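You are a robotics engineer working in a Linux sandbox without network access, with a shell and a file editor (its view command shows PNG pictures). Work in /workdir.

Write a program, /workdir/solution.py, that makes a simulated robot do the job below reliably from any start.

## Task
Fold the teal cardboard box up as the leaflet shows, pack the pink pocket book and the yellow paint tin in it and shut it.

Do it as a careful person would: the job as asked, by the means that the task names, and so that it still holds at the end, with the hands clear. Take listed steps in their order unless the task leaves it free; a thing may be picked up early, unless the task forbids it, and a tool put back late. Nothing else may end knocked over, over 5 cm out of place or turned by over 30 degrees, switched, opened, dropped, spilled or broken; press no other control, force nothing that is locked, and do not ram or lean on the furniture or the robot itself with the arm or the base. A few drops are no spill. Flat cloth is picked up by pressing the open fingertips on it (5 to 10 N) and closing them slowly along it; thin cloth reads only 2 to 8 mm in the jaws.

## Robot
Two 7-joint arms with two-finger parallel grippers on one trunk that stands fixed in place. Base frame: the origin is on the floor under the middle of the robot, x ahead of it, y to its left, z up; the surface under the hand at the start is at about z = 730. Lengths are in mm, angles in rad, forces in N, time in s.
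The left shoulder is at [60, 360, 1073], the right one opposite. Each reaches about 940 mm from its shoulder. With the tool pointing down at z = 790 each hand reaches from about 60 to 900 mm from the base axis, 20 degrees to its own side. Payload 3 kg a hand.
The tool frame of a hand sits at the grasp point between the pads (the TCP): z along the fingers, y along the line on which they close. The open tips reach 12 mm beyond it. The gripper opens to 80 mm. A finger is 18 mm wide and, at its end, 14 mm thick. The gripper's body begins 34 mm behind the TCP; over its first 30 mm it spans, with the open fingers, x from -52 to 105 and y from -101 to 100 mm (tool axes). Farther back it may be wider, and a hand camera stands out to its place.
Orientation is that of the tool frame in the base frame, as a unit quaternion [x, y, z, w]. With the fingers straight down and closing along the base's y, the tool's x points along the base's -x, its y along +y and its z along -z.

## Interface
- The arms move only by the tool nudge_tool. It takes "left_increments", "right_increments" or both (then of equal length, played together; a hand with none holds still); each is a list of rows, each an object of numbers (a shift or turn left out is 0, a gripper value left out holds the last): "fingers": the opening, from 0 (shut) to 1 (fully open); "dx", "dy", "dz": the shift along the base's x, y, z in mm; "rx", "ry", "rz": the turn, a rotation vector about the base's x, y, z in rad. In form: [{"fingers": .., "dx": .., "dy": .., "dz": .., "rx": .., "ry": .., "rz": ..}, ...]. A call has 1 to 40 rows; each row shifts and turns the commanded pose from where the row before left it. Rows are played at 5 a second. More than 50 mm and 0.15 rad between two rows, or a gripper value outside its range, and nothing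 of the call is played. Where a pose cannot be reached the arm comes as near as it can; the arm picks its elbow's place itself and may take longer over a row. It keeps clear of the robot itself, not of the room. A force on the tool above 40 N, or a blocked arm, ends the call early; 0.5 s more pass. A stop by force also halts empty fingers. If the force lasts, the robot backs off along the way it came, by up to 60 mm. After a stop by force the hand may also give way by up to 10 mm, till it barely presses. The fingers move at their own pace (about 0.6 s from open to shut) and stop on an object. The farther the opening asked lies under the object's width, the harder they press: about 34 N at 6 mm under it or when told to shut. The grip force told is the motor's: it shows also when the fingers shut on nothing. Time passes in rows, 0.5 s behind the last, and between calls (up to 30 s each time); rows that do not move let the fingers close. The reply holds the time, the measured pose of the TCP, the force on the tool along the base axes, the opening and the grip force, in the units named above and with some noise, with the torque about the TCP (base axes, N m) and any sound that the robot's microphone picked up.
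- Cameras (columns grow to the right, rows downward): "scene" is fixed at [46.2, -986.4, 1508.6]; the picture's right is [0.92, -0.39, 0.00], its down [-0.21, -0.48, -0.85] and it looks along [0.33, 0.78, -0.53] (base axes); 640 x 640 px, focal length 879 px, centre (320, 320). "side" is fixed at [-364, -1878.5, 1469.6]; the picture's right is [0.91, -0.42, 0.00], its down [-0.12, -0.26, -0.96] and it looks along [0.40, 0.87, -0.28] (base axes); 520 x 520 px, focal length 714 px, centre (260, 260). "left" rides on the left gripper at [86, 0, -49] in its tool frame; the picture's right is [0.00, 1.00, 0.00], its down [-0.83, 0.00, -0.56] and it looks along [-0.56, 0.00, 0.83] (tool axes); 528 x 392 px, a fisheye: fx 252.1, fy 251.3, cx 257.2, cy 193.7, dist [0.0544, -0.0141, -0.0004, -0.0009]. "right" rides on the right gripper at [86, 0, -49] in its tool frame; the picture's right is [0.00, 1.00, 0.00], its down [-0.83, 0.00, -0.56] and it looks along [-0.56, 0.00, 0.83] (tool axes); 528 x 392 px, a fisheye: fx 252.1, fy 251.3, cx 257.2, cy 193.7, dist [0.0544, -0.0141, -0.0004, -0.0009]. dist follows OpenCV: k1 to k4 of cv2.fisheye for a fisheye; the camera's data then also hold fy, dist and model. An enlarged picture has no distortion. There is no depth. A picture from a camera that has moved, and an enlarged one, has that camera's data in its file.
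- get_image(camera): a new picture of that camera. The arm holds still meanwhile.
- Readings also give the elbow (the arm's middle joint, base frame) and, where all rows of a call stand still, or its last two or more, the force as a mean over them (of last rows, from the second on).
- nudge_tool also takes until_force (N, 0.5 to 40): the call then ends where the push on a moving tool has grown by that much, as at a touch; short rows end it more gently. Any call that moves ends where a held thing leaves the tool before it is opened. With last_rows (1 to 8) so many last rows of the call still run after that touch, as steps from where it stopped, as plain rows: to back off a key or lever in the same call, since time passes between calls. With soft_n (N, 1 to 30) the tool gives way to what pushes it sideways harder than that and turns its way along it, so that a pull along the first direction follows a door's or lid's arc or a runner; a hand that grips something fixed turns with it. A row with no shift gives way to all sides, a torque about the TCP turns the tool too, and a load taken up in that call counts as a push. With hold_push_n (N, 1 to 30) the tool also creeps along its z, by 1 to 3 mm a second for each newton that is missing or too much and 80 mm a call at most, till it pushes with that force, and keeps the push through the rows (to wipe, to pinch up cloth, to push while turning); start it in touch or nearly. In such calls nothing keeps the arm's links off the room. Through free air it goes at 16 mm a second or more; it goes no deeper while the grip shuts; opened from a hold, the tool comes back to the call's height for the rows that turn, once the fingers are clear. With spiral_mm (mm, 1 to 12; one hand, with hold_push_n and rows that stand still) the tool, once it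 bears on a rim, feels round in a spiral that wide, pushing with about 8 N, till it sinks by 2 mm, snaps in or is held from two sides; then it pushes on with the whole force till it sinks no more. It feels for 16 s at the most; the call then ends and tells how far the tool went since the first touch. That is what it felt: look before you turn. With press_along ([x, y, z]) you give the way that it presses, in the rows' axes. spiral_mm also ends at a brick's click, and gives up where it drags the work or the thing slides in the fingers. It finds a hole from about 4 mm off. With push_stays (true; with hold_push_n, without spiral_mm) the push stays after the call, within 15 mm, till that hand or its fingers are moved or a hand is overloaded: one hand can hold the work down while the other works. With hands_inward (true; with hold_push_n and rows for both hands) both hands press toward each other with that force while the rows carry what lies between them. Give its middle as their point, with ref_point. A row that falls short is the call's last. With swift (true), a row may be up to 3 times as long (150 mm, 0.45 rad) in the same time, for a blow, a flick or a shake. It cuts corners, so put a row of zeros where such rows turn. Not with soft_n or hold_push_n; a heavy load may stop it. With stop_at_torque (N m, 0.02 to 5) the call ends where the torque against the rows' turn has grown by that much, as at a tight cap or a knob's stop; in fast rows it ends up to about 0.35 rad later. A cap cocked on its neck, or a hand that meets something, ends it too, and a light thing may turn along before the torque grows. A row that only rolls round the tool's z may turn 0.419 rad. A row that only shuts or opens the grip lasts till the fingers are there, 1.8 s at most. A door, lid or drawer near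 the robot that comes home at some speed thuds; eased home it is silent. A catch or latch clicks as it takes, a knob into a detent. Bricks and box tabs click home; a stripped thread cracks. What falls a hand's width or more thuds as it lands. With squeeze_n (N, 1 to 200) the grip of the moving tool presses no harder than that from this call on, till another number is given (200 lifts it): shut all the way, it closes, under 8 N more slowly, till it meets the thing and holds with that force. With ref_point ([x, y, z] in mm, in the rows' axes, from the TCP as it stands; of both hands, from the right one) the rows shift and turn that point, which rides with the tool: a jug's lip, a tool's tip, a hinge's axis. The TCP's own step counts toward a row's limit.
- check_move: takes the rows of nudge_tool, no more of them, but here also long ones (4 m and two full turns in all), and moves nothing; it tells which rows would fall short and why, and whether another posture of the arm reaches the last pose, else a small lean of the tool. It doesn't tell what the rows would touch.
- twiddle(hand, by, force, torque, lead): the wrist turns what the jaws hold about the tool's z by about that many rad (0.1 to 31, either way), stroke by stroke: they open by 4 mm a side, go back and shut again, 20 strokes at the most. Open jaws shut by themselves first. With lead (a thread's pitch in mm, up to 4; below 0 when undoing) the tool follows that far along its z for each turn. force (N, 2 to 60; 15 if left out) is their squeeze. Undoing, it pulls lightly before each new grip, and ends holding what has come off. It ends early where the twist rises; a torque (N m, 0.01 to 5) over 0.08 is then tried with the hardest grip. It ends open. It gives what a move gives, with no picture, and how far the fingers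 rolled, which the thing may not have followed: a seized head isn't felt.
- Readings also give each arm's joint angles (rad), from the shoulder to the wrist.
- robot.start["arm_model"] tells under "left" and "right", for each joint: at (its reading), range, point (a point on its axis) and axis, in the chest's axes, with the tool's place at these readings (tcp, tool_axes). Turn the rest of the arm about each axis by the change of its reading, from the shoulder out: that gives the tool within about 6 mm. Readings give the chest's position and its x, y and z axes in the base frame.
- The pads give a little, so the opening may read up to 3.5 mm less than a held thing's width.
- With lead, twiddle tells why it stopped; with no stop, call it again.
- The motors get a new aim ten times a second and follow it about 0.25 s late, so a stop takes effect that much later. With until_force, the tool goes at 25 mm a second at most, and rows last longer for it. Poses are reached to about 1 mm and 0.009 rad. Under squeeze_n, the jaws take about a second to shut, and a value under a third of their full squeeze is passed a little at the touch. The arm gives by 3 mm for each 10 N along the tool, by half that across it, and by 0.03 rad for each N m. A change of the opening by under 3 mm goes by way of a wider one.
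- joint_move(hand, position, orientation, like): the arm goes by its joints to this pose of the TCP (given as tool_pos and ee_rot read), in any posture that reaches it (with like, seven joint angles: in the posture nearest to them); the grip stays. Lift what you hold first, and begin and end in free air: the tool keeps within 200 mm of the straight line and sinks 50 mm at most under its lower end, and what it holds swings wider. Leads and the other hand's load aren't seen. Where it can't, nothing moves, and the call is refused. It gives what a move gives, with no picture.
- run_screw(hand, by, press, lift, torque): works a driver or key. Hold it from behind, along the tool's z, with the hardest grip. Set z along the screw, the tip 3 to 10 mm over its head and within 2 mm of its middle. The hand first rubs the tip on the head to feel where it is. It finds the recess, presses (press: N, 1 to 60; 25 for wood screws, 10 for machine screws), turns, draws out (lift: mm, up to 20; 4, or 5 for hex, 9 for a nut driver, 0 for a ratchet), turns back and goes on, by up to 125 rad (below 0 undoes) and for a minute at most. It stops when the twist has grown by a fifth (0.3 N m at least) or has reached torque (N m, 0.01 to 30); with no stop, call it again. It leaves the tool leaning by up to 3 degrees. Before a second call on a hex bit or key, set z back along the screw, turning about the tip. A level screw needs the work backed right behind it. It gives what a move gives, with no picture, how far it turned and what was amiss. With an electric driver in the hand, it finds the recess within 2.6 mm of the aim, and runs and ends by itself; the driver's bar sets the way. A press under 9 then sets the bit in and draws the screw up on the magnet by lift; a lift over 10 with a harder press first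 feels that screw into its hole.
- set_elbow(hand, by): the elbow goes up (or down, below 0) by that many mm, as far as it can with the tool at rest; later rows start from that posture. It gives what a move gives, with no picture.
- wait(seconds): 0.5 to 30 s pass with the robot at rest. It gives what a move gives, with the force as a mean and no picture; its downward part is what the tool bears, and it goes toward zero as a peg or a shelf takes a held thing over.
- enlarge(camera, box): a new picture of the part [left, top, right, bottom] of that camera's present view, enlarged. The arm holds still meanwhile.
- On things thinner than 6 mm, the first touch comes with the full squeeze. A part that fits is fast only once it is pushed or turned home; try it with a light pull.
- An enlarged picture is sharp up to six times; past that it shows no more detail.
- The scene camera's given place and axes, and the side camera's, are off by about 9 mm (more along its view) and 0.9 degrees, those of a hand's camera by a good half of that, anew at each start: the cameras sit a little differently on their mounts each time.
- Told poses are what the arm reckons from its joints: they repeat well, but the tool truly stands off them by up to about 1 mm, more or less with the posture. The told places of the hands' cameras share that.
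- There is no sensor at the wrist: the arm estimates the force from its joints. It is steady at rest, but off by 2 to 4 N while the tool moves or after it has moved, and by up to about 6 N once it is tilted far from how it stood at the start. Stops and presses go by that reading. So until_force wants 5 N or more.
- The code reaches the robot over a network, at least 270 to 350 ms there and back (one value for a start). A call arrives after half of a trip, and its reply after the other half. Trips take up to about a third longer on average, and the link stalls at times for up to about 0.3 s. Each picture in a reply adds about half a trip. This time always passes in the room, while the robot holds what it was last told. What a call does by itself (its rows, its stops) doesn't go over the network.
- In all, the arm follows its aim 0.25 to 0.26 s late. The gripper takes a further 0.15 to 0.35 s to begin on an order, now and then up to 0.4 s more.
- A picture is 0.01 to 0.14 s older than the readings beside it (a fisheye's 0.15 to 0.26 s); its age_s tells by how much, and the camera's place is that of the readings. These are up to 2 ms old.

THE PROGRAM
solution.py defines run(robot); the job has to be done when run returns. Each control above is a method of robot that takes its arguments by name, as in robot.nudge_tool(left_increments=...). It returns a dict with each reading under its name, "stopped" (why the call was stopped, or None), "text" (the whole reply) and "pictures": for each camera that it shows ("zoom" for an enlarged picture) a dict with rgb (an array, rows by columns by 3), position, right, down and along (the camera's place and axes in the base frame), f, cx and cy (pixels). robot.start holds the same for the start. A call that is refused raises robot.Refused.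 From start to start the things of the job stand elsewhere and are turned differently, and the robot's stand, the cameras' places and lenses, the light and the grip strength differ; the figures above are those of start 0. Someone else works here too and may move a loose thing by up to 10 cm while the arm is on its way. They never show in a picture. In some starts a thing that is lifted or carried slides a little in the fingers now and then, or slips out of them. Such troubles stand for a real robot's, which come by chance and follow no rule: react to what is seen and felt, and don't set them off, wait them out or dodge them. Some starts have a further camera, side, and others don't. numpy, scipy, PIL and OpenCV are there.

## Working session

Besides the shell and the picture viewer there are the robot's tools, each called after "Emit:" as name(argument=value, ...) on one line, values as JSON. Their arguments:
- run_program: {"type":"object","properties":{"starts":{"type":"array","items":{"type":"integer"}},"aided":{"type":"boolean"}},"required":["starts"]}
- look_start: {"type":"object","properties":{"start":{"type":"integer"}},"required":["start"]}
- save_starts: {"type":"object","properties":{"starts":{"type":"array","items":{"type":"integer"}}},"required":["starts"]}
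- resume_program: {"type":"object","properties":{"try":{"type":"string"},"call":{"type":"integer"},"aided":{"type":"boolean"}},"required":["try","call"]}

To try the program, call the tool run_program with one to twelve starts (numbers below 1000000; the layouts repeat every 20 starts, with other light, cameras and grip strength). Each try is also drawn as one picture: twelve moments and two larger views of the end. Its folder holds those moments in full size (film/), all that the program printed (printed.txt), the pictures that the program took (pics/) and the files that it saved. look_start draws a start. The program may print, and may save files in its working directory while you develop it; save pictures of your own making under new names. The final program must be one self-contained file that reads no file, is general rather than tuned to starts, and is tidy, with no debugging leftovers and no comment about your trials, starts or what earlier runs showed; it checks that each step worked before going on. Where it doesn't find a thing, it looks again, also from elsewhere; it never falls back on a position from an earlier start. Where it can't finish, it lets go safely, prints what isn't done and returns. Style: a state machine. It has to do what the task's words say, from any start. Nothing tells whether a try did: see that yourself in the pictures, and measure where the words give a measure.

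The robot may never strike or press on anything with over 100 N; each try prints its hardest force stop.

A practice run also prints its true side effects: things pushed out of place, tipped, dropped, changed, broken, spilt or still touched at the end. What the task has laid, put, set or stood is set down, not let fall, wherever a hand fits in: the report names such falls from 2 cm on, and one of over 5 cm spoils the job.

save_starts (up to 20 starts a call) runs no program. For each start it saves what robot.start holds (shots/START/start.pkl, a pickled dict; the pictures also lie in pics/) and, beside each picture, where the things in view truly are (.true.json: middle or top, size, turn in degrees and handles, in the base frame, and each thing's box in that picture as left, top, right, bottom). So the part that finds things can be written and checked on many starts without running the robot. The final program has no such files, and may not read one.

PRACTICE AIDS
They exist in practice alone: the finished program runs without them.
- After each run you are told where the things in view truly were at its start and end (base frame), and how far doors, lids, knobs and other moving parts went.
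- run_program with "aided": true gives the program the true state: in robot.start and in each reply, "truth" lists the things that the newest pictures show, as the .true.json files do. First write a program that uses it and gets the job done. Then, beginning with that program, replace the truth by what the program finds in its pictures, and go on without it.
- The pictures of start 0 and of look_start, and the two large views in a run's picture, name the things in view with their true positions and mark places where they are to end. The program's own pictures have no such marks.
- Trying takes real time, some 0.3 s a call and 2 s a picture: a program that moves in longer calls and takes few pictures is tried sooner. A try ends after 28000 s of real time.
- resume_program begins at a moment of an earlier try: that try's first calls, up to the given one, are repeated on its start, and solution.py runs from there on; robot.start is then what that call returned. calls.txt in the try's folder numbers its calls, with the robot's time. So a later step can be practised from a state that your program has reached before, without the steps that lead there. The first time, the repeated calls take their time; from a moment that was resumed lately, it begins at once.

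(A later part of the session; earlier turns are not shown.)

```bash
cd /workdir && cat p/f_fold.py
```

```text
# ---------------------------------------------------------------- folding

SIDE_X, WALL_Y, WALL_TOP = 81.5, 76.7, 51
SPRING_BACK = 0.62      # share of a crease's turn that stays
PRESSER = Tip(abreast(BACK, 3), 50, MIDDLE)

Lift = namedtuple('Lift', 'hand hinge length axes holder hold_at')
LIFTS = {
    ('side', NEAR): Lift(FRONT, (-SIDE_X, -28), 48, abreast(FRONT, 12, 5), Tip(abreast(BACK), 36), (46, 28)),
    ('side', FAR): Lift(BACK, (SIDE_X, 28), 48, abreast(BACK, 12, -5), Tip(abreast(FRONT), 36), (-46, -28)),
    'front': Lift(FRONT, (-42, -WALL_Y), 103.4, aim(180, -6, 4), Tip(aim(0, 6), 78), (14, 75)),
    ('wing', NEAR): Lift(BACK, (-77.5, 236), 39.5, abreast(BACK, 14, 5), Tip(abreast(FRONT, 12), 20), (55, 140)),
    ('wing', FAR): Lift(FRONT, (77.5, 182), 39.5, abreast(FRONT, 10, -6), Tip(abreast(BACK, 14), 40), (-10, 255)),
    'flap': Lift(BACK, (30, 267.6), 40, aim(180, 6, -4), Tip(abreast(FRONT, 12), 40), (-10, 138)),
}


class Crease:
    """A panel that turns up from the table, and the hand that works it with the outside of a finger."""

    def __init__(self, arms, panel):
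        self.arms, self.lift = arms, LIFTS[panel]
        self.hand, self.length = self.lift.hand, self.lift.length
        self.hinge, self.outward = vec(*self.lift.hinge, 0), -PANELS[panel].normals[0]
        self.tip = Tip(self.lift.axes, AJAR).flank(-self.outward)

    def at(self, out, up, step=FAST):
        return self.tip.at(self.hinge + out * self.outward + up * Z, step)

    def behind(self, angle, preload=0, step=FAST):
        """The finger holding the panel at that angle: against its rim, or on its face once past upright."""
        reach, overlap = (self.length - preload, 9) if angle < 87 else (self.length - 9, 0)
        up = reach * sin(angle) + CARD / 2 * (1 - cos(angle)) - overlap
        return self.at(reach * cos(angle) + CARD / 2 * sin(angle), max(2.5, up), step)

    def hover(self):
        return {self.hand: self.at(self.length + 5, 62), -self.hand: self.lift.holder.at((*self.lift.hold_at, 70))}

    def hold(self):
        """Press the card down, drawing toward the working hand and against the arm's creep from its shoulder."""
        tip, place = self.lift.holder, vec(*self.lift.hold_at, CARD)
        pressed = place + vec(-3.3, -2.3 * self.hand, -12) + 2 * self.outward
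        self.arms.go({-self.hand: tip.land(place, 2) + [tip.at(pressed, 1.5)]})

    def pick(self, top=50, preloads=(5, 5)):
        """Raise the flat panel by pressing on its cut edge and drawing the finger up along its arc."""
        arms, hand, length = self.arms, self.hand, self.length
        arms.go({hand: self.tip.land(self.hinge + (length + 5) * self.outward, 2)})
        self.hinge[2] = arms.touch(hand, self.tip)[2]
        climb = max(0, 0.3 * (arms.frame.axes @ self.outward)[0])
        arms.go({hand: [self.at(length + 5, -0.2), self.at(length, -0.2, 2),
                        self.at(length - preloads[0], -0.2 - climb * preloads[0], 1.5)]})
        rim = (arms.touch(hand, self.tip) - self.hinge) @ self.outward
        self.hinge += (rim + 1 - length) * self.outward

        def arc(angle, preload):
            reach = length - preload
            return self.at(reach * cos(angle) + CARD / 2 * sin(angle) - 1,
                           reach * sin(angle) + CARD / 2 * (1 - cos(angle)) - climb * preload * cos(angle))

        arms.go({hand: [arc(angle, np.interp(angle, (2, top), preloads)) for angle in np.linspace(2, top, 13)]})
        lifted = (arms.measured(hand).place - arms.aimed(hand).place) @ self.outward > 1.3
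        arms.go({hand: [arc(top * share, preloads[0] / 2) for share in (0.85, 0.7, 0.55)]
                 + [self.at(length + out, length * 0.35) for out in (1, 4)]})
        return lifted

    def fold(self, start, top, dwell):
        """Push the raised panel over to the top angle, let the crease set, and ease off."""
        start = max(14, 0.75 * start)
        self.arms.go({self.hand: [self.behind(start, -7), self.behind(start, 0, 3)]
                      + [self.behind(angle, np.interp(angle, (30, 75), (4, 0))) for angle in np.arange(start, top, 7)]
                      + [self.behind(top)]})
        if dwell:
            self.arms.wait(dwell)
        free = 0.42 * top - 8
        self.arms.go({self.hand: [self.behind(angle) for angle in np.linspace(top - 10, free, 8)]
                      + [self.at(self.length * cos(free) + 3, self.length + 14)]})


def wall_grip(hand, side, height, width, step=FAST):
    tip = Tip(abreast(hand, 12, 3 * side), width)
    return tip.at((side * (SIDE_X + 0.05 * height), 46 * hand, height), step)


def grip_wall(arms, hand, side):
    arms.go({hand: [wall_grip(hand, side, 16, 32, 15)] + [wall_grip(hand, side, 16, 0)] * 4})
    if not 0.5 < arms.measured(hand).width < 6:
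        raise Trouble('the side wall is not between the fingers')


def ear_finger(side, end, angle, height=30, gap=0, step=FAST):
    along, across = vec(-side * sin(angle), end * cos(angle), 0), vec(side * cos(angle), end * sin(angle), 0)
    gap += CARD / 2 + 17 * abs(cos(angle)) + 9 * abs(sin(angle))
    tip = Tip(abreast(end, 12, 6) if side == NEAR else abreast(end, 8), AJAR, MIDDLE)
    return tip.at(vec(83 * side, 73 * end, height) + 40 * along + gap * across, step)


def fold_ear(arms, side, end, top):
    def sweep(first, last, count):
        return [ear_finger(side, end, angle) for angle in np.linspace(first, last, count)]

    arms.go({end: [ear_finger(side, end, -15, 30, 8, 12)] + sweep(-10, 90, 9) + sweep(100, top, 7)
             + sweep(top, top, 14) + sweep(top - 15, 70, 6) + [ear_finger(side, end, 70, 62)]})


def pad(y, z, width, roll=0, lean=-6, step=FAST):
    """The hand astride the front wall, placed by the pad of the finger that ends up inside the box."""
    return Tip(aim(180, lean, roll), width).flank(Y, 0).at((LIFTS['front'].hinge[0], y, z), step)


def inner_wall(curl, reach):
    """The y and z of a point on the front wall's inner part, when the wall stands and is curled by that angle."""
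    parts = (6.7, curl / 2), (reach, curl), (CARD / 2, curl - 90)
    return vec(-WALL_Y, WALL_TOP - CARD / 2) + sum(length * vec(sin(angle), cos(angle)) for length, angle in parts)


def curl_front(arms, crease, start):
    """Stand the front wall up, and lead its inner part over the ears."""
    def rising(angle, preload, step=FAST):
        reach = crease.length - preload
        y = crease.hinge[1] - reach * cos(angle) - CARD / 2 * sin(angle)
        return pad(y - 14, max(3, reach * sin(angle) - 11), 52, step=step)

    start = np.clip(start - 4, 10, 60)
    arms.go({FRONT: [rising(start, -10)] * 4 + [rising(start, 0, 4)]
             + [rising(angle, np.interp(angle, (10, 60), (1, 4))) for angle in np.arange(start + 4, 91, 5)]})
    arms.go({FRONT: [pad(*(inner_wall(curl, 40) - (14, 0)), 52) for curl in range(20, 91, 10)]
             + [pad(*inner_wall(curl, 34), width, step=4)
                for curl, width in ((105, 54), (120, 48), (135, 38), (150, 28))]})


def recurl_front(arms, wall, start):
    """Stand up a front wall that is curled already with the outer finger, and lead it on with the inner one."""
    def astride(y, z, width, roll, step=FAST):
        return pad(y + width * cos(roll), z + width * sin(roll), width, -roll, step=step)

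    def curling(curl, gap=0):
        y, z = inner_wall(curl, 34) + (0, gap)
        span = vec(y + 78.5, max(0, z - 40))
        return -78.5, min(z, 40), np.linalg.norm(span), np.degrees(np.arctan2(span[1], span[0]))

    def rising(angle, height=0, step=4):
        return astride(-78.5 - 48 * cos(angle), 48 * sin(angle) - 8 + height, 80, curling(start, 5)[3], step)

    arms.go({FRONT: [rising(wall - 12, 50, FAST), rising(wall - 12, 0, 12)]
             + [rising(angle) for angle in np.linspace(wall - 6, 90, 8)]})
    y, z, width, roll = curling(start, 5)
    arms.go({FRONT: [astride(y, z, between, roll) for between in [*np.linspace(76, width, 10), width, width]]})
    arms.go({FRONT: [astride(*curling(curl), 2) for curl in np.linspace(start + 10, 150, 3)]})


def pinch_front(arms):
    """Close the front wall's two parts on the ears, and push them down till the tabs click."""
    arms.go({BACK: arms.rise(BACK, 75) + [arms.shifted(BACK, (120, 30, 70))]})
    arms.go({FRONT: [pad(-51, min(16, arms.aimed(FRONT).place[2] - TIP), 33, 4, 0, 3), pad(-52, 7, 33, 8, 0, 3)]})
    for width, roll, height in (25, 7.5, 8), (19, 5, 11), (13, 2, 14):
        arms.go({FRONT: [pad(-78 + width - 18 * sin(roll), height, width, roll, 0, 2)] * 2})
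    clicks = arms.clicks
    for _ in range(3):
        arms.go({FRONT: [pad(-73.2, 16, 0, 0, 0, 3)] * 4})
        closed = arms.measured(FRONT).width < 13
        for height, roll in (8, 4), (6, 7), (4, 9):
            if closed and arms.clicks == clicks and arms.force(FRONT)[2] < 24:
                arms.go({FRONT: [pad(-73.2 - 9 * sin(roll), height, 0, roll, 0, 1)] * 3})
        if arms.clicks > clicks or not closed:
            break
        arms.go({FRONT: [arms.shifted(FRONT, 3 * Z, 2, 14)] * 3 + [pad(-66.2, 16, 14, 0, 0, 3)]})
    widths = arms.measured(FRONT).width + vec(6, 6, 16, 30, 50, 50)
    arms.go({FRONT: [arms.shifted(FRONT, 3 * Z, 2, width) for width in widths]})
    if not closed:
        raise Trouble('its inner part has caught')


def latch_front(arms):
    """Press the doubled wall down till its tabs click into the floor."""
    tip = Tip(aim(180), 1)
    arms.go({FRONT: [tip.at((0, -73, 75))] + tip.land((0, -73, WALL_TOP), 0) + [tip.at((0, -73, 43), 1)] * 3})


def rim_finger(angle, reach, step=FAST, height=0):
    """The fingers behind the rim of the outstretched lid, when it has risen by that angle."""
    place = -10, WALL_Y + reach * cos(angle), max(3, reach * sin(angle) - 10) + height
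    return Tip(abreast(BACK, np.interp(angle, (0, 30, 70, 105), (2, 10, 10, 24)), 8), 12, NOSE).at(place, step)


def raise_back(arms, flap):
    """Lead the lid over by its rim till the back wall stands against the ears, and let it spring back."""
    reach = np.hypot(191 + 40 * cos(flap), 40 * sin(flap))
    arms.go({BACK: [rim_finger(0, 238, height=10), rim_finger(0, 238, 3), rim_finger(3, reach + 1, 3)]
             + [rim_finger(angle, reach - np.interp(angle, (3, 6, 30, 90), (0, 8, 4, -2)))
                for angle in [*range(4, 10), *range(10, 107, 3)]]})
    arms.wait(2)
    arms.go({BACK: [rim_finger(angle, reach + 2) for angle in range(102, 37, -4)]
             + [rim_finger(38, 255), rim_finger(38, 255, height=65)]})


def lid_presser(back, lid, height=CARD, step=FAST):
    """The fingers over the inside of the lid's far end, at these angles of the back wall and the lid."""
    return PRESSER.at((0, WALL_Y + 48 * cos(back) + 132 * cos(back + lid),
                       48 * sin(back) + 132 * sin(back + lid) + height), step)


def lay_lid(arms, back, lid):
    """Press the lid down on the table, first at its far end and then by the back wall."""
    arms.go({BACK: [lid_presser(back + 18, lid)]
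             + [lid_presser(share * back, share * lid, 8, 10) for share in np.linspace(1, 0, 12)]
             + [lid_presser(0, 0, 45, 10)] + PRESSER.land((0, 137, CARD), 4)})
    arms.wait(10)


def wing_grip(angle, width, height=31, step=FAST):
    """The hand at the near wing, when the lid and the back wall have risen by that angle."""
    place = -76, WALL_Y + 153 * cos(angle) - height * sin(angle), \
        CARD / 2 + (153 + angle / 30) * sin(angle) + height * cos(angle)
    return Tip(aim(90, 3, -0.55 * angle), width, 3 * Z).at(place, step)


def lift_lid(arms):
    """Pull the flat lid up by its near wing, so that it stays off the table."""
    arms.go({BACK: [wing_grip(0, 26, step=15)] + [wing_grip(0, 0)] * 5}, squeeze_n=15)
    arms.go({BACK: [wing_grip(angle, 0) for angle in [*np.linspace(3, 62, 16), *np.linspace(56, 32, 5)]]
             + [wing_grip(32, 26)] * 4 + [wing_grip(32, 26, 79, 15)]})


def lid_finger(slope, reach, depth=0, step=FAST, lean=10, width=50, x=0):
    """The fingers on the outside of the lid, that far from its hinge, when the back wall stands."""
    place = x, WALL_Y - reach * cos(slope) + CARD / 2 * sin(slope), \
        WALL_TOP - CARD / 2 + reach * sin(slope) + CARD / 2 * cos(slope) - depth
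    return Tip(abreast(BACK, lean), width, NOSE).at(place, step)


def swing_lid(arms):
    """Push the raised lid from behind till the back wall stands and the lid slopes over the box."""
    tip = Tip(abreast(BACK, 3), 30, NOSE)

    def rising(angle, gap=0, step=FAST):
        return tip.at((18, WALL_Y + (192.4 + gap) * cos(angle), 191 * sin(angle) - 12.5), step)

    arms.go({BACK: [tip.at((18, 290, 150)), rising(14, 12), rising(14, 0, 5)]
             + [rising(angle) for angle in np.linspace(17, 90, 20)]
             + [lid_finger(slope, np.interp(slope, (42, 66), (80, 134)), lean=14, width=30, x=18)
                for slope in np.linspace(86, 42, 14)]
             + [lid_finger(38, 45, 1, 8)]}, squeeze_n=200)


def tuck_flap(arms):
    """Lower the lid with one hand while the other bends the flap in past the front wall."""
    def nose(y, z, step=FAST):
        return Tip(abreast(FRONT, 10), 44, NOSE).at((0, y, z), step)

    arms.go({FRONT: [arms.shifted(FRONT, 12 * Z, 4), arms.shifted(FRONT, (0, -50, 14), 30)]})
    arms.go({BACK: [lid_finger(slope, 45, 1.5, 2) for slope in (32, 26, 21)], FRONT: [nose(-115, 64)]})
    arms.go({FRONT: [nose(-95, 64)] + [nose(y, z, 3) for y, z in ((-86, 63), (-78, 59), (-70, 56.5), (-64, 56))]})
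    arms.go({BACK: [lid_finger(14, 45, 3, 1.5), lid_finger(10, 45, 3.5, 1.5)]})
    arms.go({FRONT: [nose(-72, 56, 3), nose(-90, 60, 20)]})
    arms.go({BACK: [lid_finger(5, 45, 4, 1.5), lid_finger(0, 45, 4, 1.5)]})
    arms.go({FRONT: [nose(-80, 75), nose(-48, 70), nose(-48, 50, 3)]})
    arms.wait(15)
    arms.go({BACK: [arms.shifted(BACK, 12 * Z, 2), arms.shifted(BACK, (0, 50, 60))]})
    arms.go({FRONT: [arms.shifted(FRONT, 24 * Z, 2)]})
```

```bash
cd /workdir && cat p/a_head.py p/b_box.py p/c_view.py
```

```text
"""Fold the teal mailer box, pack the pocket book and the paint tin in it, and shut it.

Lengths are in mm and angles in degrees. The box frame has its origin on the table under the
middle of the box's floor, x away from the robot, y toward the lid and z up. It is mirrored when
the lid lies to the robot's right, so one description of each step serves both cases. FRONT is
the hand on the front wall's side and BACK the hand on the lid's side.
"""
import re
from collections import Counter, namedtuple
from contextlib import suppress
from enum import Enum

import cv2
import numpy as np
from scipy.ndimage import map_coordinates
from scipy.optimize import least_squares
from scipy.spatial.distance import cdist
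from scipy.spatial.transform import Rotation

X, Y, Z = np.eye(3)
NEAR, FAR = -1, 1
FRONT, BACK = -1, 1
RIGHT, LEFT = -1, 1
TABLE_Z = 730.0
CARD = 3.0


def vec(*numbers):
    return np.array(numbers, float)


def cos(angle):
    return np.cos(np.radians(angle))


def sin(angle):
    return np.sin(np.radians(angle))


def wrap(angle, period=360):
    return (angle + period / 2) % period - period / 2


def turn(axis, angle):
    """Matrix of a turn about a unit axis."""
    return cv2.Rodrigues(np.radians(angle) * vec(*axis))[0]


# ---------------------------------------------------------------- the box's shape

class Panel:
    """A flat, convex part of the blank. Its outline begins with the two ends of its crease."""

    def __init__(self, parent, outline):
        self.parent = parent
        self.corners = np.array([(x, y, CARD / 2) for x, y in outline])
        edges = np.roll(self.corners, -1, 0) - self.corners
        lengths = np.linalg.norm(edges, axis=1)
        normals = np.cross(edges, Z) / lengths[:, None]
        self.normals = normals * np.sign((self.corners[0] - self.corners.mean(0)) @ normals[0])
        self.axis = np.cross(Z, self.normals[0])
        marks = [(i, along / length) for i, length in enumerate(lengths)
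                 for along in np.linspace(3, length - 3, int(length / 6))]
        self.rim = np.array([self.corners[i] + share * edges[i] for i, share in marks])
        self.rim_normals = np.array([self.normals[i] for i, _ in marks])


def symmetric(half):
    """Outline of a panel on the blank's long axis, from the half with positive x."""
    mirrored = [(-x, y) for x, y in half]
    return mirrored[:1] + half + mirrored[:0:-1]


def blank_panels():
    panels = {
        'floor': Panel(None, symmetric([(81.5, -76.6), (81.5, 76.7)])),
        'front': Panel('floor', symmetric([(82.7, -76.6), (82.7, -124.6)])),
        'top': Panel('front', symmetric([(78.5, -124.6), (78.5, -131.3)])),
        'inner': Panel('top', symmetric([(78.5, -131.3), (76.2, -177.2)])),
        'back': Panel('floor', symmetric([(82.7, 76.7), (82.7, 124.6)])),
        'lid': Panel('back', symmetric([(77.5, 124.6), (77.5, 267.6)])),
        'flap': Panel('lid', symmetric([(72, 267.6), (60.5, 307.5)])),
    }
    for side in (NEAR, FAR):
        for name, parent, outline in (
                (('side', side), 'floor', [(81.5, -73), (81.5, 73), (129.5, 73), (129.5, -73)]),
                (('ear', side, FRONT), ('side', side),
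                 [(85, -73), (128, -73), (128, -112), (117.5, -132.7), (85, -132.7)]),
                (('ear', side, BACK), ('side', side),
                 [(85, 73), (128, 73), (128, 108.5), (118, 128.2), (85, 128.2)]),
                (('tab', side), 'inner', [(29, -177.2), (61, -177.2), (60, -180.2), (30, -180.2)]),
                (('wing', side), 'lid',
                 [(77.5, 260.8), (77.5, 130.6), (86, 132), (100, 144.8), (117.5, 174), (117.5, 245.3)])):
            panels[name] = Panel(parent, [(side * x, y) for x, y in outline])
    return panels


PANELS = blank_panels()


class Box:
    """Where the box lies ('x', 'y', 'yaw') and how far each panel is folded."""

    def __init__(self, state):
        self.state = {**dict.fromkeys(PANELS, 0.0), **state}
        self.origin = vec(state['x'], state['y'], TABLE_Z)
        self.mirror = 1 if cos(state['yaw']) > 0 else -1
        self.axes = turn(Z, state['yaw']) @ np.diag([self.mirror, 1, 1])

    def __getitem__(self, name):
        return self.state[name]

    def changed(self, values):
        return Box({**self.state, **dict(values)})

    def to_base(self, points):
        return self.origin + points @ self.axes.T

    def from_base(self, points):
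        return (points - self.origin) @ self.axes

    def frames(self):
        """For each panel, the turn and shift that take its flat points to the base frame."""
        frames = {None: (self.axes, self.origin)}
        for name, panel in PANELS.items():
            axes, shift = frames[panel.parent]
            folded = axes @ turn(panel.axis, self[name])
            frames[name] = folded, shift + (axes - folded) @ panel.corners[0]
        return frames

    def corners(self):
        frames = self.frames()
        return np.concatenate([panel.corners @ frames[name][0].T + frames[name][1]
                               for name, panel in PANELS.items()])

    def cast(self, eye, rays):
        """How far each ray goes to the card, and whether it meets a teal face or a cut edge."""
        depth, teal = np.full(len(rays), np.inf), np.zeros(len(rays), bool)
        frames = self.frames()
        for name, panel in PANELS.items():
            axes, shift = frames[name]
            normals = np.vstack([Z, -Z, panel.normals])
            offsets = np.r_[CARD, 0, np.sum(panel.normals * panel.corners, 1)]
            speed = rays @ axes @ normals.T + 1e-12
            reach = (offsets - normals @ ((eye - shift) @ axes)) / speed
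            entries = np.where(speed < 0, reach, 0)
            entry = entries.max(1)
            hit = (entry < np.where(speed > 0, reach, np.inf).min(1)) & (entry < depth)
            depth[hit] = entry[hit]
            teal[hit] = np.isin(entries[hit].argmax(1), PRINTED[name])
        return depth, teal


def printed_faces(name):
    """Faces of a panel's slab that are teal: its two sides and the edges that are creases."""
    panel = PANELS[name]
    children = [child for child in PANELS.values() if child.parent == name]
    return [0, 1, 2] + [2 + np.argmin(panel.normals @ child.normals[0]) for child in children]


PRINTED = {name: printed_faces(name) for name in PANELS}


# ---------------------------------------------------------------- pictures

class View:
    """A picture of a hand camera, with the hand's pose and the correction of the camera's mount."""

    def __init__(self, arm, picture, hand, mount):
        self.arm, self.picture, self.hand = arm, picture, hand
        self.rgb = cv2.GaussianBlur(picture['rgb'].astype(np.float32), (0, 0), 0.6)
        red, green, blue = np.moveaxis(self.rgb, -1, 0)
        self.cyan = (green + blue) / 2 - 0.76 * red
        self.teal = ((np.minimum(green, blue) > 1.4 * red + 4)
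                     & (blue > 0.7 * green) & (green > 0.7 * blue))
        self.remount(mount)

    def remount(self, mount):
        told = np.stack([self.picture[key] for key in ('right', 'down', 'along')], 1)
        self.eye = self.picture['position'] + told @ mount[:3]
        self.axes = told @ cv2.Rodrigues(np.radians(mount[3:]))[0]

    def project(self, points):
        local = (points - self.eye) @ self.axes
        radius = np.hypot(local[..., 0], local[..., 1]) + 1e-9
        angle = np.minimum(np.arctan2(radius, local[..., 2]), 1.5)
        bent = angle * np.polyval([*self.picture['dist'][::-1], 1], angle ** 2)
        centre = vec(self.picture['cx'], self.picture['cy']) - 0.5
        focal = vec(self.picture['f'], self.picture['fy'])
        return local[..., :2] * (bent / radius)[..., None] * focal + centre

    def sees(self, points, margin=4):
        """Which points lie in the picture and are not behind the camera's own hand."""
        rays = points - self.eye
        pixels = self.project(points)
        seen = np.all((pixels > 4) & (pixels < vec(*self.teal.shape[::-1]) - 5), -1)
        seen &= rays @ self.axes[:, 2] > cos(59) * np.linalg.norm(rays, axis=-1)
        eye, rays = (self.eye - self.hand.place) @ self.hand.axes, rays @ self.hand.axes
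        for plane in (10, -10):
            reach = (plane - eye[0]) / np.minimum(rays[..., 0], -1e-6)
            across = np.abs(eye[1] + reach * rays[..., 1]) - self.hand.width / 2
            along = eye[2] + reach * rays[..., 2]
            finger = (along < 13 + margin) & (across > -margin) & (across < 20 + margin - along / 3)
            seen &= ~(finger | (along < -28))
        return seen

    def sample(self, image, pixels):
        return map_coordinates(image.astype(np.float32), [pixels[..., 1], pixels[..., 0]],
                               order=1, mode='nearest')

    def colours(self, points):
        pixels = self.project(points)
        return np.stack([self.sample(self.rgb[..., i], pixels) for i in range(3)])


class Outline:
    """Points on the rims of the box's teal faces in one view, and the edges found near them."""

    def __init__(self, view, box, reach):
        self.view = view
        frames = box.frames()
        owner, flat, outward = [], [], []
        for index, (name, panel) in enumerate(PANELS.items()):
            axes, shift = frames[name]
            for face in (-1, 1):
                owner += [index] * len(panel.rim)
                flat.append(panel.rim + face * CARD / 2 * Z)
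                outward.append(np.cross(panel.rim_normals, Z) @ axes.T)
        self.owner, self.flat = np.array(owner), np.concatenate(flat)
        points = self.points(frames)
        rays = points - view.eye
        aside = np.cross(rays, np.concatenate(outward))
        aside *= 0.5 / np.linalg.norm(aside, axis=1, keepdims=True)
        depths, teals = zip(*(box.cast(view.eye, rays + way * aside) for way in (1, -1)))
        aside *= np.where(teals[0], -1, 1)[:, None]
        keep = (teals[0] != teals[1]) & (np.minimum(*depths) > 0.97) & view.sees(points)
        pixels = view.project(points)
        normals = view.project(points + aside) - pixels
        scale = np.linalg.norm(normals, axis=1, keepdims=True) + 1e-9
        keep &= ~box.cast(view.eye, rays + aside / scale * 1.8)[1]
        keep &= box.cast(view.eye, rays - aside / scale * 2.5)[1]
        self.expected = self.owner[keep]
        self.normals = (normals / scale)[keep]
        self.targets, found = self.search(pixels[keep], self.normals, reach)
        self.owner, self.flat = self.owner[keep][found], self.flat[keep][found]
        self.normals, self.targets = self.normals[found], self.targets[found]

    def search(self, pixels, normals, reach):
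        """Where along each normal the teal falls off most sharply, and whether it does at all."""
        steps = np.arange(-reach - 2, reach + 2.1, 0.5)
        cyan = self.view.sample(self.view.cyan, pixels[:, None] + steps[:, None] * normals[:, None])
        teal = self.view.sample(self.view.teal, pixels[:, None] + steps[:, None] * normals[:, None])
        fall = cyan[:, 2:-4] - cyan[:, 4:-2]
        before, middle, after = fall[:, :-2], fall[:, 1:-1], fall[:, 2:]
        share = 1 - np.maximum(np.minimum(cyan[:, 6:-2], cyan[:, 8:]), 0) / np.maximum(cyan[:, :-8], 1)
        edge = (middle >= before) & (middle > after) & (teal[:, :-8] > 0.5) & (share > 0.4)
        best = np.argmax(edge * (share + 1 - 0.4 * np.abs(steps[4:-4]) / reach), 1)
        at = np.arange(len(pixels)), best
        peak = 0.25 * (after[at] - before[at]) / (2 * middle[at] - before[at] - after[at] + 1e-9)
        return pixels + (steps[4:-4][best] + peak)[:, None] * normals, edge[at]

    def points(self, frames):
        axes, shifts = (np.array([frames[name][i] for name in PANELS]) for i in (0, 1))
        return np.einsum('nij,nj->ni', axes[self.owner], self.flat) + shifts[self.owner]

    def errors(self, frames):
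        return np.sum((self.view.project(self.points(frames)) - self.targets) * self.normals, 1)


MOUNT_DOUBT = vec(6, 6, 6, 0.5, 0.5, 0.5)
POSE_DOUBT = {'x': 20, 'y': 20, 'yaw': 10}


def fit_box(views, box, doubt, mounts=None, reaches=(12, 7, 4, 2)):
    """Fit the entries of the box named in doubt, and the cameras' mounts if they are given.

    Gives the box and the share of its expected outline that the pictures bear out.
    """
    names, arms = list(doubt), list(mounts or ())
    prior = np.r_[[box[name] for name in names], np.zeros(len(MOUNT_DOUBT) * len(arms))]
    spread = np.r_[list(doubt.values()), np.tile(MOUNT_DOUBT, len(arms))]
    values = np.concatenate([prior[:len(names)]] + [mounts[arm] for arm in arms])

    def adopt(values):
        if arms:
            mounts.update(zip(arms, values[len(names):].reshape(len(arms), -1)))
            for view in views:
                view.remount(mounts[view.arm])
        return box.changed(zip(names, values))

    def misfit(values, outlines, scale):
        frames = adopt(values).frames()
        errors = np.concatenate([outline.errors(frames) for outline in outlines]) / scale
        return np.r_[np.sign(errors) * np.sqrt(np.log1p(errors ** 2)) * scale, (values - prior) / spread]

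    for reach in reaches:
        outlines = [Outline(view, adopt(values), reach) for view in views]
        values = least_squares(misfit, values, x_scale=spread, args=(outlines, reach / 4),
                               max_nfev=12, xtol=1e-6, ftol=1e-4).x
    box = adopt(values)
    agreed = sum(np.sum(np.abs(outline.errors(box.frames())) < 1.2) for outline in outlines)
    return box, agreed / max(30, sum(len(outline.expected) for outline in outlines))


def stray_card(view, box, table):
    """The area of the table around the box that looks teal although the box should not cover it."""
    points = box.to_base(lattice(np.arange(-170, 171, 5), np.arange(-230, 361, 5)).reshape(-1, 3))
    teal = view.sample(cv2.erode(view.teal.astype(np.uint8), np.ones((7, 7), np.uint8)), view.project(points))
    before_leaflet = points[:, 0] < table.leaflet[:, 0].min(initial=np.inf)
    points = points[view.sees(points) & (teal > 0.5) & before_leaflet]
    return 25 * np.isinf(box.cast(view.eye, points - view.eye)[0]).sum()


def likeliest(views, boxes):
    """The box whose outline the pictures bear out best; the first, if there is little to choose."""
    def support(box):
        outlines = [Outline(view, box, 3) for view in views]
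        return sum(len(outline.owner) - 0.5 * len(outline.expected) for outline in outlines) + 3 * (box is boxes[0])

    return max(boxes, key=support)
```

```bash
cd /workdir && cat p/d_room.py p/e_arms.py p/g_pack.py
```

```text
# ---------------------------------------------------------------- things on the table

CELL = 3
Table = namedtuple('Table', 'near far right left leaflet')
Item = namedtuple('Item', 'name length width height colour')
Spot = namedtuple('Spot', 'place yaw whole')


def pink(red, green, blue):
    return (green < 0.75 * red - 3) & (blue > 1.02 * green)


def yellow(red, green, blue):
    return (blue < 0.52 * green - 3) & (green > 0.78 * red) & (green < 1.1 * red)


BOOK = Item('pocket book', 110, 54, 21, pink)
TIN = Item('paint tin', 100, 48, 19, yellow)


def lattice(xs, ys, z=0):
    return np.stack(np.meshgrid(xs, ys, [z], indexing='ij'), -1)[:, :, 0]


GRID = lattice(np.arange(120, 1020, CELL), np.arange(-420, 660, CELL), TABLE_Z)


def largest_patch(mask, operation, size):
    mask = cv2.morphologyEx(mask.astype(np.uint8), operation, np.ones((size, size), np.uint8))
    _, labels = cv2.connectedComponents(mask)
    return labels == 1 + np.argmax(np.bincount(labels.ravel(), minlength=2)[1:])


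def search_box(views, box, yaws):
    """Rough pose of the box, by matching its footprint to a map of the table; or None."""
    points = GRID + CARD * Z
    votes = sum(view.sees(points) * (2 * view.sample(view.teal, view.project(points)) - 1)
                for view in views)
    half = 320 // CELL
    votes = np.pad(np.clip(votes, -1, 1), half).astype(np.float32)
    best, found = 0.6, None
    for yaw in yaws:
        frames = box.changed({'x': 0, 'y': 0, 'yaw': yaw}).frames()
        shape = np.zeros((2 * half + 1, 2 * half + 1), np.float32)
        for name, panel in PANELS.items():
            corners = (panel.corners @ frames[name][0].T + frames[name][1])[:, 1::-1] / CELL + half
            cv2.fillConvexPoly(shape, np.round(corners).astype(np.int32), 1)
        _, score, _, (column, row) = cv2.minMaxLoc(cv2.matchTemplate(votes, shape, cv2.TM_CCORR))
        if score / shape.sum() > best:
            best = score / shape.sum()
            found = box.changed({'x': GRID[row, column, 0], 'y': GRID[row, column, 1], 'yaw': yaw})
    return found


def span(share, places):
    """The ends of the stretch over which most of the map shows the table."""
    total = np.cumsum(share - 0.75)
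    last = np.argmax(total - np.minimum.accumulate(total))
    return places[np.argmin(total[:last + 1])] + CELL, places[last]


def survey_table(views):
    """The edges of the table's free part, and points along the foot of the leaflet that stands on it; or None."""
    bare, covered, paper = np.zeros((3, *GRID.shape[:2]), bool)
    for view in views:
        red, green, blue = (cv2.GaussianBlur(part, (0, 0), 1) + 1 for part in view.colours(GRID))
        tint, seen = np.log(np.stack([green / red, blue / green], -1)), view.sees(GRID)
        wood = seen & np.all(np.abs(tint - (-0.07, -0.35)) < (0.13, 0.17), -1)
        if wood.any():
            tint -= np.median(tint[wood], 0)
            bare |= seen & np.all(np.abs(tint) < (0.05, 0.12), -1)
            covered |= seen & (np.all(tint > (0.25, 0.15), -1) | pink(red, green, blue) | yellow(red, green, blue))
            paper |= seen & np.all(np.abs(tint - (0.12, 0.32)) < (0.12, 0.16), -1)
    xs, ys = GRID[:, 0, 0], GRID[0, :, 1]
    top = largest_patch(bare | covered, cv2.MORPH_CLOSE, 5)
    near, _ = span(top[:, np.abs(ys - 100) < 350].mean(1), xs)
    right, left = span(top[np.abs(xs - near - 150) <= 150].mean(0), ys)
    if left - right < 600:
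        return None
    paper &= ~bare & (xs[:, None] > near + 250) & (ys > right) & (ys < left - 60)
    paper = largest_patch(paper, cv2.MORPH_OPEN, 3)
    columns = np.flatnonzero(paper.any(0))
    foot = GRID[paper.argmax(0)[columns], columns]
    far = np.min(foot[:, 0] + np.maximum(0, np.abs(foot[:, 1]) - 170) / 4, initial=np.inf)
    return Table(near, far, right, left, foot[foot[:, 0] < far + 100])


def measure(view, item, table, level, glare):
    """The item's spot, by its colour once that share of the white is taken out; or None."""
    def patch(points, gap):
        colours = view.colours(points)
        mask = item.colour(*colours - glare * colours.min(0)) & view.sees(points, margin=0)
        mask &= (points[..., 0] > table.near - 30) & (points[..., 1] > table.right + 10)
        return points[largest_patch(mask, cv2.MORPH_CLOSE, gap)]

    rough = patch(GRID + (level + item.height) * Z, 5)
    if len(rough) * CELL ** 2 < 0.15 * item.length * item.width:
        return None
    fine = patch(rough.mean(0) + lattice(np.arange(-90, 90), np.arange(-90, 90)), 15)
    middle, size, yaw = cv2.minAreaRect(fine[:, :2].astype(np.float32))
    if size[0] < size[1]:
        size, yaw = size[::-1], yaw + 90
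    place, axes = vec(*middle, TABLE_Z + level), turn(Z, yaw)[:, :2]
    true_size = vec(item.length, item.width)
    excess, eye = size - true_size, (view.eye - place) @ axes
    flanks = np.sign(eye) * (np.abs(eye) > true_size / 2) * np.maximum(excess, 0)
    return Spot(place - axes @ flanks / 2, yaw, bool(np.all((excess > -7) & (excess < 16))))


def locate(view, item, table, level=0):
    """Where the item lies on a surface at that height, and whether all its top shows; or None."""
    spot = measure(view, item, table, level, 0)
    for glare in 0.25, 0.45:
        if spot and not spot.whole:
            paler = measure(view, item, table, level, glare)
            spot = paler if paler and paler.whole else spot
    return spot


def footprint(item, spot, margin=0):
    """Points that cover the item where it lies."""
    length, width = item.length / 2 + margin, item.width / 2 + margin
    points = lattice(np.linspace(-length, length, 9), np.linspace(-width, width, 5))
    return spot.place + points.reshape(-1, 3) @ turn(Z, spot.yaw).T


# ---------------------------------------------------------------- the arms

TIP = 12.2          # from the TCP to the end of a finger
FINGER = 13.5       # thickness of a fingertip
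AJAR = 6            # opening of a hand that pushes
FAST = 40           # mm in a row, through free air
ELBOW_ROOM = {LEFT: 390, RIGHT: 450}    # from the robot's middle
USUAL_POSTURE = vec(0.3, 0.3, 0.3, 2.2, 0, 0.7, -0.8)
MIDDLE = vec(0, 0, TIP)
NOSE = vec(-9, 0, TIP)
ROOM = Box({'x': 0, 'y': 0, 'yaw': 0})

Pose = namedtuple('Pose', 'place axes width step', defaults=(None, FAST))


class Trouble(Exception):
    """A step did not go as planned."""


def aim(camera, lean_x=0, lean_y=0):
    """Axes of a hand that points down, its camera on that bearing, its body leaning toward +x and +y."""
    x = vec(cos(camera), sin(camera), 0)
    y = np.cross(x, Z)
    lean = vec(lean_x, lean_y, 0)
    return turn(np.cross(Z, y), lean @ y) @ turn(np.cross(Z, x), lean @ x) @ np.stack([x, y, -Z], 1)


def abreast(hand, lean=12, lean_x=0):
    """Axes of a hand that turns its flat side to the other hand and leans away from it."""
    return aim(90 * hand, lean_x, lean * hand)


class Tip:
    """A hand's attitude and opening, with the point of its fingertips that meets the work."""

    def __init__(self, axes, width, point=None):
        lowest = vec(-8.3 * np.clip(20 * axes[2, 0], -1, 1), 0, TIP)
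        self.axes, self.width, self.point = axes, width, lowest if point is None else point

    def flank(self, toward, thickness=FINGER):
        """The same hand, touching with the outside of the finger that lies that way."""
        aside = np.sign(self.axes[:, 1] @ toward) * (self.width / 2 + thickness)
        return Tip(self.axes, self.width, self.point + aside * Y)

    def at(self, place, step=FAST, width=None):
        width = self.width if width is None else width
        return Pose(vec(*place) - self.axes @ self.point, self.axes, width, step)

    def land(self, place, depth):
        """A way down onto a surface that slows as it nears and ends pressing that deep."""
        stages = (30, FAST), (7, 12), (1, 3), (-depth, 1.5)
        return [self.at(vec(*place) + height * Z, step) for height, step in stages]


def interpolate(start, goals):
    """One pose for each row of the way through the goals."""
    poses = []
    for goal in goals:
        shift, twist = goal.place - start.place, Rotation.from_matrix(goal.axes @ start.axes.T).as_rotvec()
        count = max(1, int(np.ceil(max(np.linalg.norm(shift) / goal.step, np.linalg.norm(twist) / 0.13))))
        poses += [Pose(start.place + share * shift, cv2.Rodrigues(share * twist)[0] @ start.axes, goal.width)
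                  for share in np.arange(1, count + 1) / count]
        start = goal
    return poses


def skeleton(model, angles):
    """Points on an arm's joints, and the pose of its tool, in the chest's frame."""
    axes, shift, points = np.eye(3), 0, []
    for point, axis, change in zip(model['point'], model['axis'], angles - model['at']):
        points.append(axes @ point + shift)
        axes = axes @ turn(axis, np.degrees(change))
        shift = points[-1] - axes @ point
    return points, Pose(axes @ model['tcp'] + shift, axes @ np.transpose(model['tool_axes']))


def posture(model, pose, splay):
    """Joint angles for a pose in the chest's frame, with the wrist swung outward by about that angle."""
    outward, (low, high) = np.sign(model['point'][0][1]), np.transpose(model['range'])

    def misfit(angles):
        points, tool = skeleton(model, angles)
        wrist = tool.axes[:, :2] @ ((points[5] - tool.place) @ tool.axes[:, :2])
        return np.r_[tool.place - pose.place, 200 * (tool.axes - pose.axes).ravel(),
                     0.1 * (wrist[:2] - np.linalg.norm(wrist) * vec(-cos(splay), outward * sin(splay))),
                     0.3 * max(0, outward * points[3][1] - ELBOW_ROOM[outward]), 0.7 * (angles - USUAL_POSTURE),
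                     100 * np.maximum(0, 0.12 - np.minimum(angles - low, high - angles))]

    return least_squares(misfit, USUAL_POSTURE).x


class Arms:
    """Moves the hands through poses given in a frame, which is a box or the ROOM."""

    def __init__(self, robot):
        self.robot, self.readings, self.frame = robot, dict(robot.start), ROOM
        self.models = robot.start['arm_model']
        self.mounts = {arm: np.zeros(6) for arm in ('left', 'right')}
        self.aims = {arm: self.reading(arm) for arm in self.mounts}
        self.clicks = 0

    def call(self, control, **arguments):
        reply = getattr(self.robot, control)(**arguments)
        self.readings.update(reply)
        self.clicks += reply['text'].count('click')
        return reply

    def arm(self, hand):
        return 'left' if hand * self.frame.mirror == LEFT else 'right'

    def reading(self, arm):
        axes = Rotation.from_quat(self.readings[arm + '_ee_rot']).as_matrix()
        return Pose(vec(*self.readings[arm + '_tool_pos']), axes, self.readings[arm + '_width'])

    def to_base(self, pose):
        axes = self.frame.axes @ pose.axes * (1, self.frame.mirror, 1)
        return pose._replace(place=self.frame.to_base(pose.place), axes=axes)

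    def from_base(self, pose):
        axes = self.frame.axes.T @ pose.axes * (1, self.frame.mirror, 1)
        return pose._replace(place=self.frame.from_base(pose.place), axes=axes)

    def aimed(self, hand):
        return self.from_base(self.aims[self.arm(hand)])

    def measured(self, hand):
        return self.from_base(self.reading(self.arm(hand)))

    def touch(self, hand, tip):
        pose = self.measured(hand)
        return pose.place + pose.axes @ tip.point

    def force(self, hand):
        return vec(*self.readings[self.arm(hand) + '_force']) @ self.frame.axes

    def shifted(self, hand, shift, step=FAST, width=None):
        pose = self.aimed(hand)
        return Pose(pose.place + shift, pose.axes, pose.width if width is None else width, step)

    def rise(self, hand, height, width=None):
        """A way straight up off the work, slow at first, to that height or more."""
        lift = max(12, height - self.aimed(hand).place[2])
        return [self.shifted(hand, 12 * Z, 4, width), self.shifted(hand, lift * Z, 25, width)]

    def rows(self, arm, poses):
        rows = []
        for pose in poses:
            last, self.aims[arm] = self.aims[arm], pose
            twist = Rotation.from_matrix(pose.axes @ last.axes.T).as_rotvec()
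            values = map(float, [*(pose.place - last.place), *twist, np.clip(pose.width / 80, 0, 1)])
            rows.append(dict(zip(('dx', 'dy', 'dz', 'rx', 'ry', 'rz', 'fingers'), values)))
        return rows

    def go(self, ways, patience=4, **options):
        """Move each hand through its poses, taking the way up again after a passing stop.

        Gives True if the way ended early at a touch that until_force asked for.
        """
        paths = {self.arm(hand): interpolate(self.aims[self.arm(hand)], map(self.to_base, way))
                 for hand, way in ways.items()}
        stuck_with = np.inf
        while any(paths.values()):
            left = max(map(len, paths.values()))
            paths = {arm: path + path[-1:] * (left - len(path)) for arm, path in paths.items()}
            rows = {arm + '_increments': self.rows(arm, path[:40]) for arm, path in paths.items()}
            reply = self.call('nudge_tool', **rows, **options)
            halt = re.search(r'stopped in row (\d+)|\(row (\d+):.*short by', reply['text'])
            if not (halt or reply['stopped']):
                paths = {arm: path[40:] for arm, path in paths.items()}
                continue
            played = min(int(halt[1] or halt[2]) if halt else 40, left) - 1
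            paths = {arm: paths[arm][played:] if arm in paths else [pose] for arm, pose in self.aims.items()}
            self.aims = {arm: self.reading(arm)._replace(width=path[0].width) for arm, path in paths.items()}
            if 'until_force' in options:
                return True
            brushed = 'left the tool' in reply['text']
            if patience <= 0 or not brushed and left - played >= stuck_with:
                raise Trouble(reply['stopped'] or 'a pose is out of reach')
            patience, stuck_with = patience - (0.5 if brushed else 1), left - played
            returns = {arm: interpolate(self.aims[arm], [path[0]._replace(step=5)]) for arm, path in paths.items()}
            count = max(map(len, returns.values()))
            paths = {arm: (returns[arm] + path[:1] * count)[:count] + path[1:] for arm, path in paths.items()}
        return False

    def splay(self, hand, angle):
        """Swing the wrist outward by that angle, if it is far from it. The hand must be well clear of things."""
        arm = self.arm(hand)
        pose = self.aims[arm]
        like = posture(self.models[arm], pose._replace(place=pose.place - self.readings['chest position']), angle)
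        if np.abs(like - self.readings[arm + '_joint angles']).max() > 0.1:
            with suppress(self.robot.Refused):
                reply = self.call('joint_move', hand=arm, position=pose.place.tolist(), like=like.tolist(),
                                  orientation=Rotation.from_matrix(pose.axes).as_quat().tolist())
                if reply['stopped']:
                    self.aims = {arm: self.reading(arm)._replace(width=old.width) for arm, old in self.aims.items()}
                    raise Trouble(reply['stopped'])

    def wait(self, seconds):
        self.call('wait', seconds=seconds)

    def view(self, hand):
        arm = self.arm(hand)
        picture = self.call('get_image', camera=arm)['pictures'][arm]
        return View(arm, picture, self.reading(arm), self.mounts[arm])

    def views(self):
        return [self.view(FRONT), self.view(BACK)]


# ---------------------------------------------------------------- moving things about

GRIP_HEIGHT = 8         # of the fingertips over an item's underside
CARRY_HEIGHT = 62       # of an item's underside, over the walls
HAND_REACH = 115        # from the TCP to the ends of the gripper's body
SHOULDER = vec(60, 360)
CLING = 0.94            # share of the fingertips' way that the card follows
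SLACK = 3               # how far the arms give before it begins to
SHARES = {BOOK: (-63, 1), TIN: (-63, 73)}   # the stretch of the box, along y, that each item may take
SLOTS = {BOOK: -31, TIN: 42}                # where it is meant to lie
LANDINGS = {BOOK: -12, TIN: 42}             # where it is set down, with room for the fingers
SIDEWAYS = aim(270)
FOLDING_ROOM = (((-180, -140), (180, 275)), ((-90, -220), (90, 317)),
                ((-80, -295), (5, 0)), ((-5, 0), (65, 370)))
PACKING_ROOM = (((-115, -100), (150, 310)),)


def leeway(table, side):
    """The range of x in which the box leaves room for a finger at its edge on that side, or else for both arms."""
    ranges = {NEAR: (table.near + 138, np.inf), FAR: (-np.inf, table.far - 213)}
    return ranges.get(side, (min(348, table.far - 207), table.far - 180))


def work_pose(box, table, side=0, aside=None):
    """The box as it is to lie: square to the robot, with room on that side, and that far toward the FRONT hand."""
    x = np.clip(470, table.near + 150, table.near + 161 + 7 * box.mirror)
    x = min(x, np.clip(362, table.far - 225, table.far - 195))
    x = np.clip(x, *(vec(*leeway(table, side)) + (5, -5)))
    y = -box.mirror * aside if aside else -box.mirror * np.interp(x, (390, 470), (15, 35)) - 12
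    return box.changed({'x': x, 'y': y, 'yaw': box['yaw'] - wrap(box['yaw'], 180)})


def distance(box, other):
    return np.linalg.norm(box.corners() - other.corners(), axis=1).max()


def dragging(pose, shift, angle=0):
    """The way of a hand that moves with a thing, which shifts and turns about the frame's origin."""
    count = 1 + int(np.hypot(np.linalg.norm(shift) / 2.2, angle / 0.8))
    return [Pose(share * shift + turn(Z, share * angle) @ pose.place, turn(Z, share * angle) @ pose.axes, pose.width)
            for share in [*np.linspace(0, 1, count + 1), 1]]


def in_the_way(item, spot, box):
    points = box.from_base(footprint(item, spot))[:, :2]
    room = PACKING_ROOM if box['flap'] > 45 else FOLDING_ROOM
    return any(np.all((points > low) & (points < high), 1).any() for low, high in room)


def in_box(spot, box):
    return np.all(np.abs(box.from_base(spot.place)[:2]) < 65)


def askew(spot, box):
    return abs(wrap(spot.yaw - box['yaw'], 180)) > 4


def berth(box, y):
    return Spot(box.to_base(vec(0, y, CARD)), box['yaw'], True)


def in_slot(item, spot, box):
    """Whether the item lies in its part of the box, clear of where the wings and the flap go."""
    x, y, _ = box.from_base(footprint(item, spot)).T
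    least, most = SHARES[item]
    return np.abs(x).max() < 69 and least < y.min() and y.max() < most


def gap(points, others):
    return cdist(points[:, :2], others[:, :2]).min(initial=np.inf)


def reach(place):
    """How far a place lies from under the left shoulder."""
    return np.linalg.norm(place[:2] - SHOULDER)


def graspable(item, spot, box, table, neighbour, spare=0):
    """Whether the hand has room to take the item; neighbour covers the other item."""
    across = turn(Z, spot.yaw)[:, 1]
    fingers = spot.place + np.outer((item.width / 2 + vec(8, 22, 8, 22)) * (1, 1, -1, -1), across)
    above = spot.place + 1000 * Z
    return (spot.place[1] < table.left - HAND_REACH - spare and reach(spot.place) > 305 + spare
            and gap(spot.place[None], table.leaflet) > 80 + spare
            and gap(fingers, neighbour) > 13 + spare
            and box.cast(above, (fingers - above) / 1000)[0].min() > 993)


def free_spot(item, spot, box, table, neighbour):
    """The nearest place on the table to which the item can slide, to lie handy and out of the way."""
    shifts = lattice(np.arange(-200, 201, 10), np.arange(-200, 201, 10)).reshape(-1, 3)
    covered = footprint(item, spot)
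    for spare in 12, 4:
        room = min(spare - 2, gap(covered, neighbour))
        padded = item._replace(length=item.length + 2 * spare, width=item.width + 2 * spare)
        for shift in sorted(shifts, key=np.linalg.norm):
            goal = spot._replace(place=spot.place + shift)
            if (goal.place[0] > table.near + 58 + spare and graspable(item, goal, box, table, neighbour, spare)
                    and not in_the_way(padded, goal, box)
                    and all(gap(covered + share * shift, neighbour) >= room for share in np.linspace(0.2, 1, 5))):
                return goal
    raise Trouble(f'there is no free place for the {item.name}')


def bearing(place, yaw):
    """The bearing of the left hand's camera along that line which its wrist can take there."""
    least = 100 + np.degrees(np.arctan2(*(place[:2] - SHOULDER)[::-1]))
    return least + (yaw - least) % 180


def holds(arms, hand, item):
    return not arms.aimed(hand).width and abs(arms.measured(hand).width - item.width + 1) < 6


def set_down(arms, hand, item, tip, place):
    """Lower the held item till it stands on something, and let go of it."""
    place = vec(*place) + GRIP_HEIGHT * Z
    arms.go({hand: [tip.at(place + 12 * Z, 5), tip.at(place - 4 * Z, 2)]}, until_force=7)
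    if holds(arms, hand, item) and arms.touch(hand, tip)[2] > place[2] + 13:
        raise Trouble(f'the {item.name} met something on its way down')
    arms.go({hand: [arms.shifted(hand, 0, width=item.width + 6)] * 4 + arms.rise(hand, 80, item.width + 6)})
```

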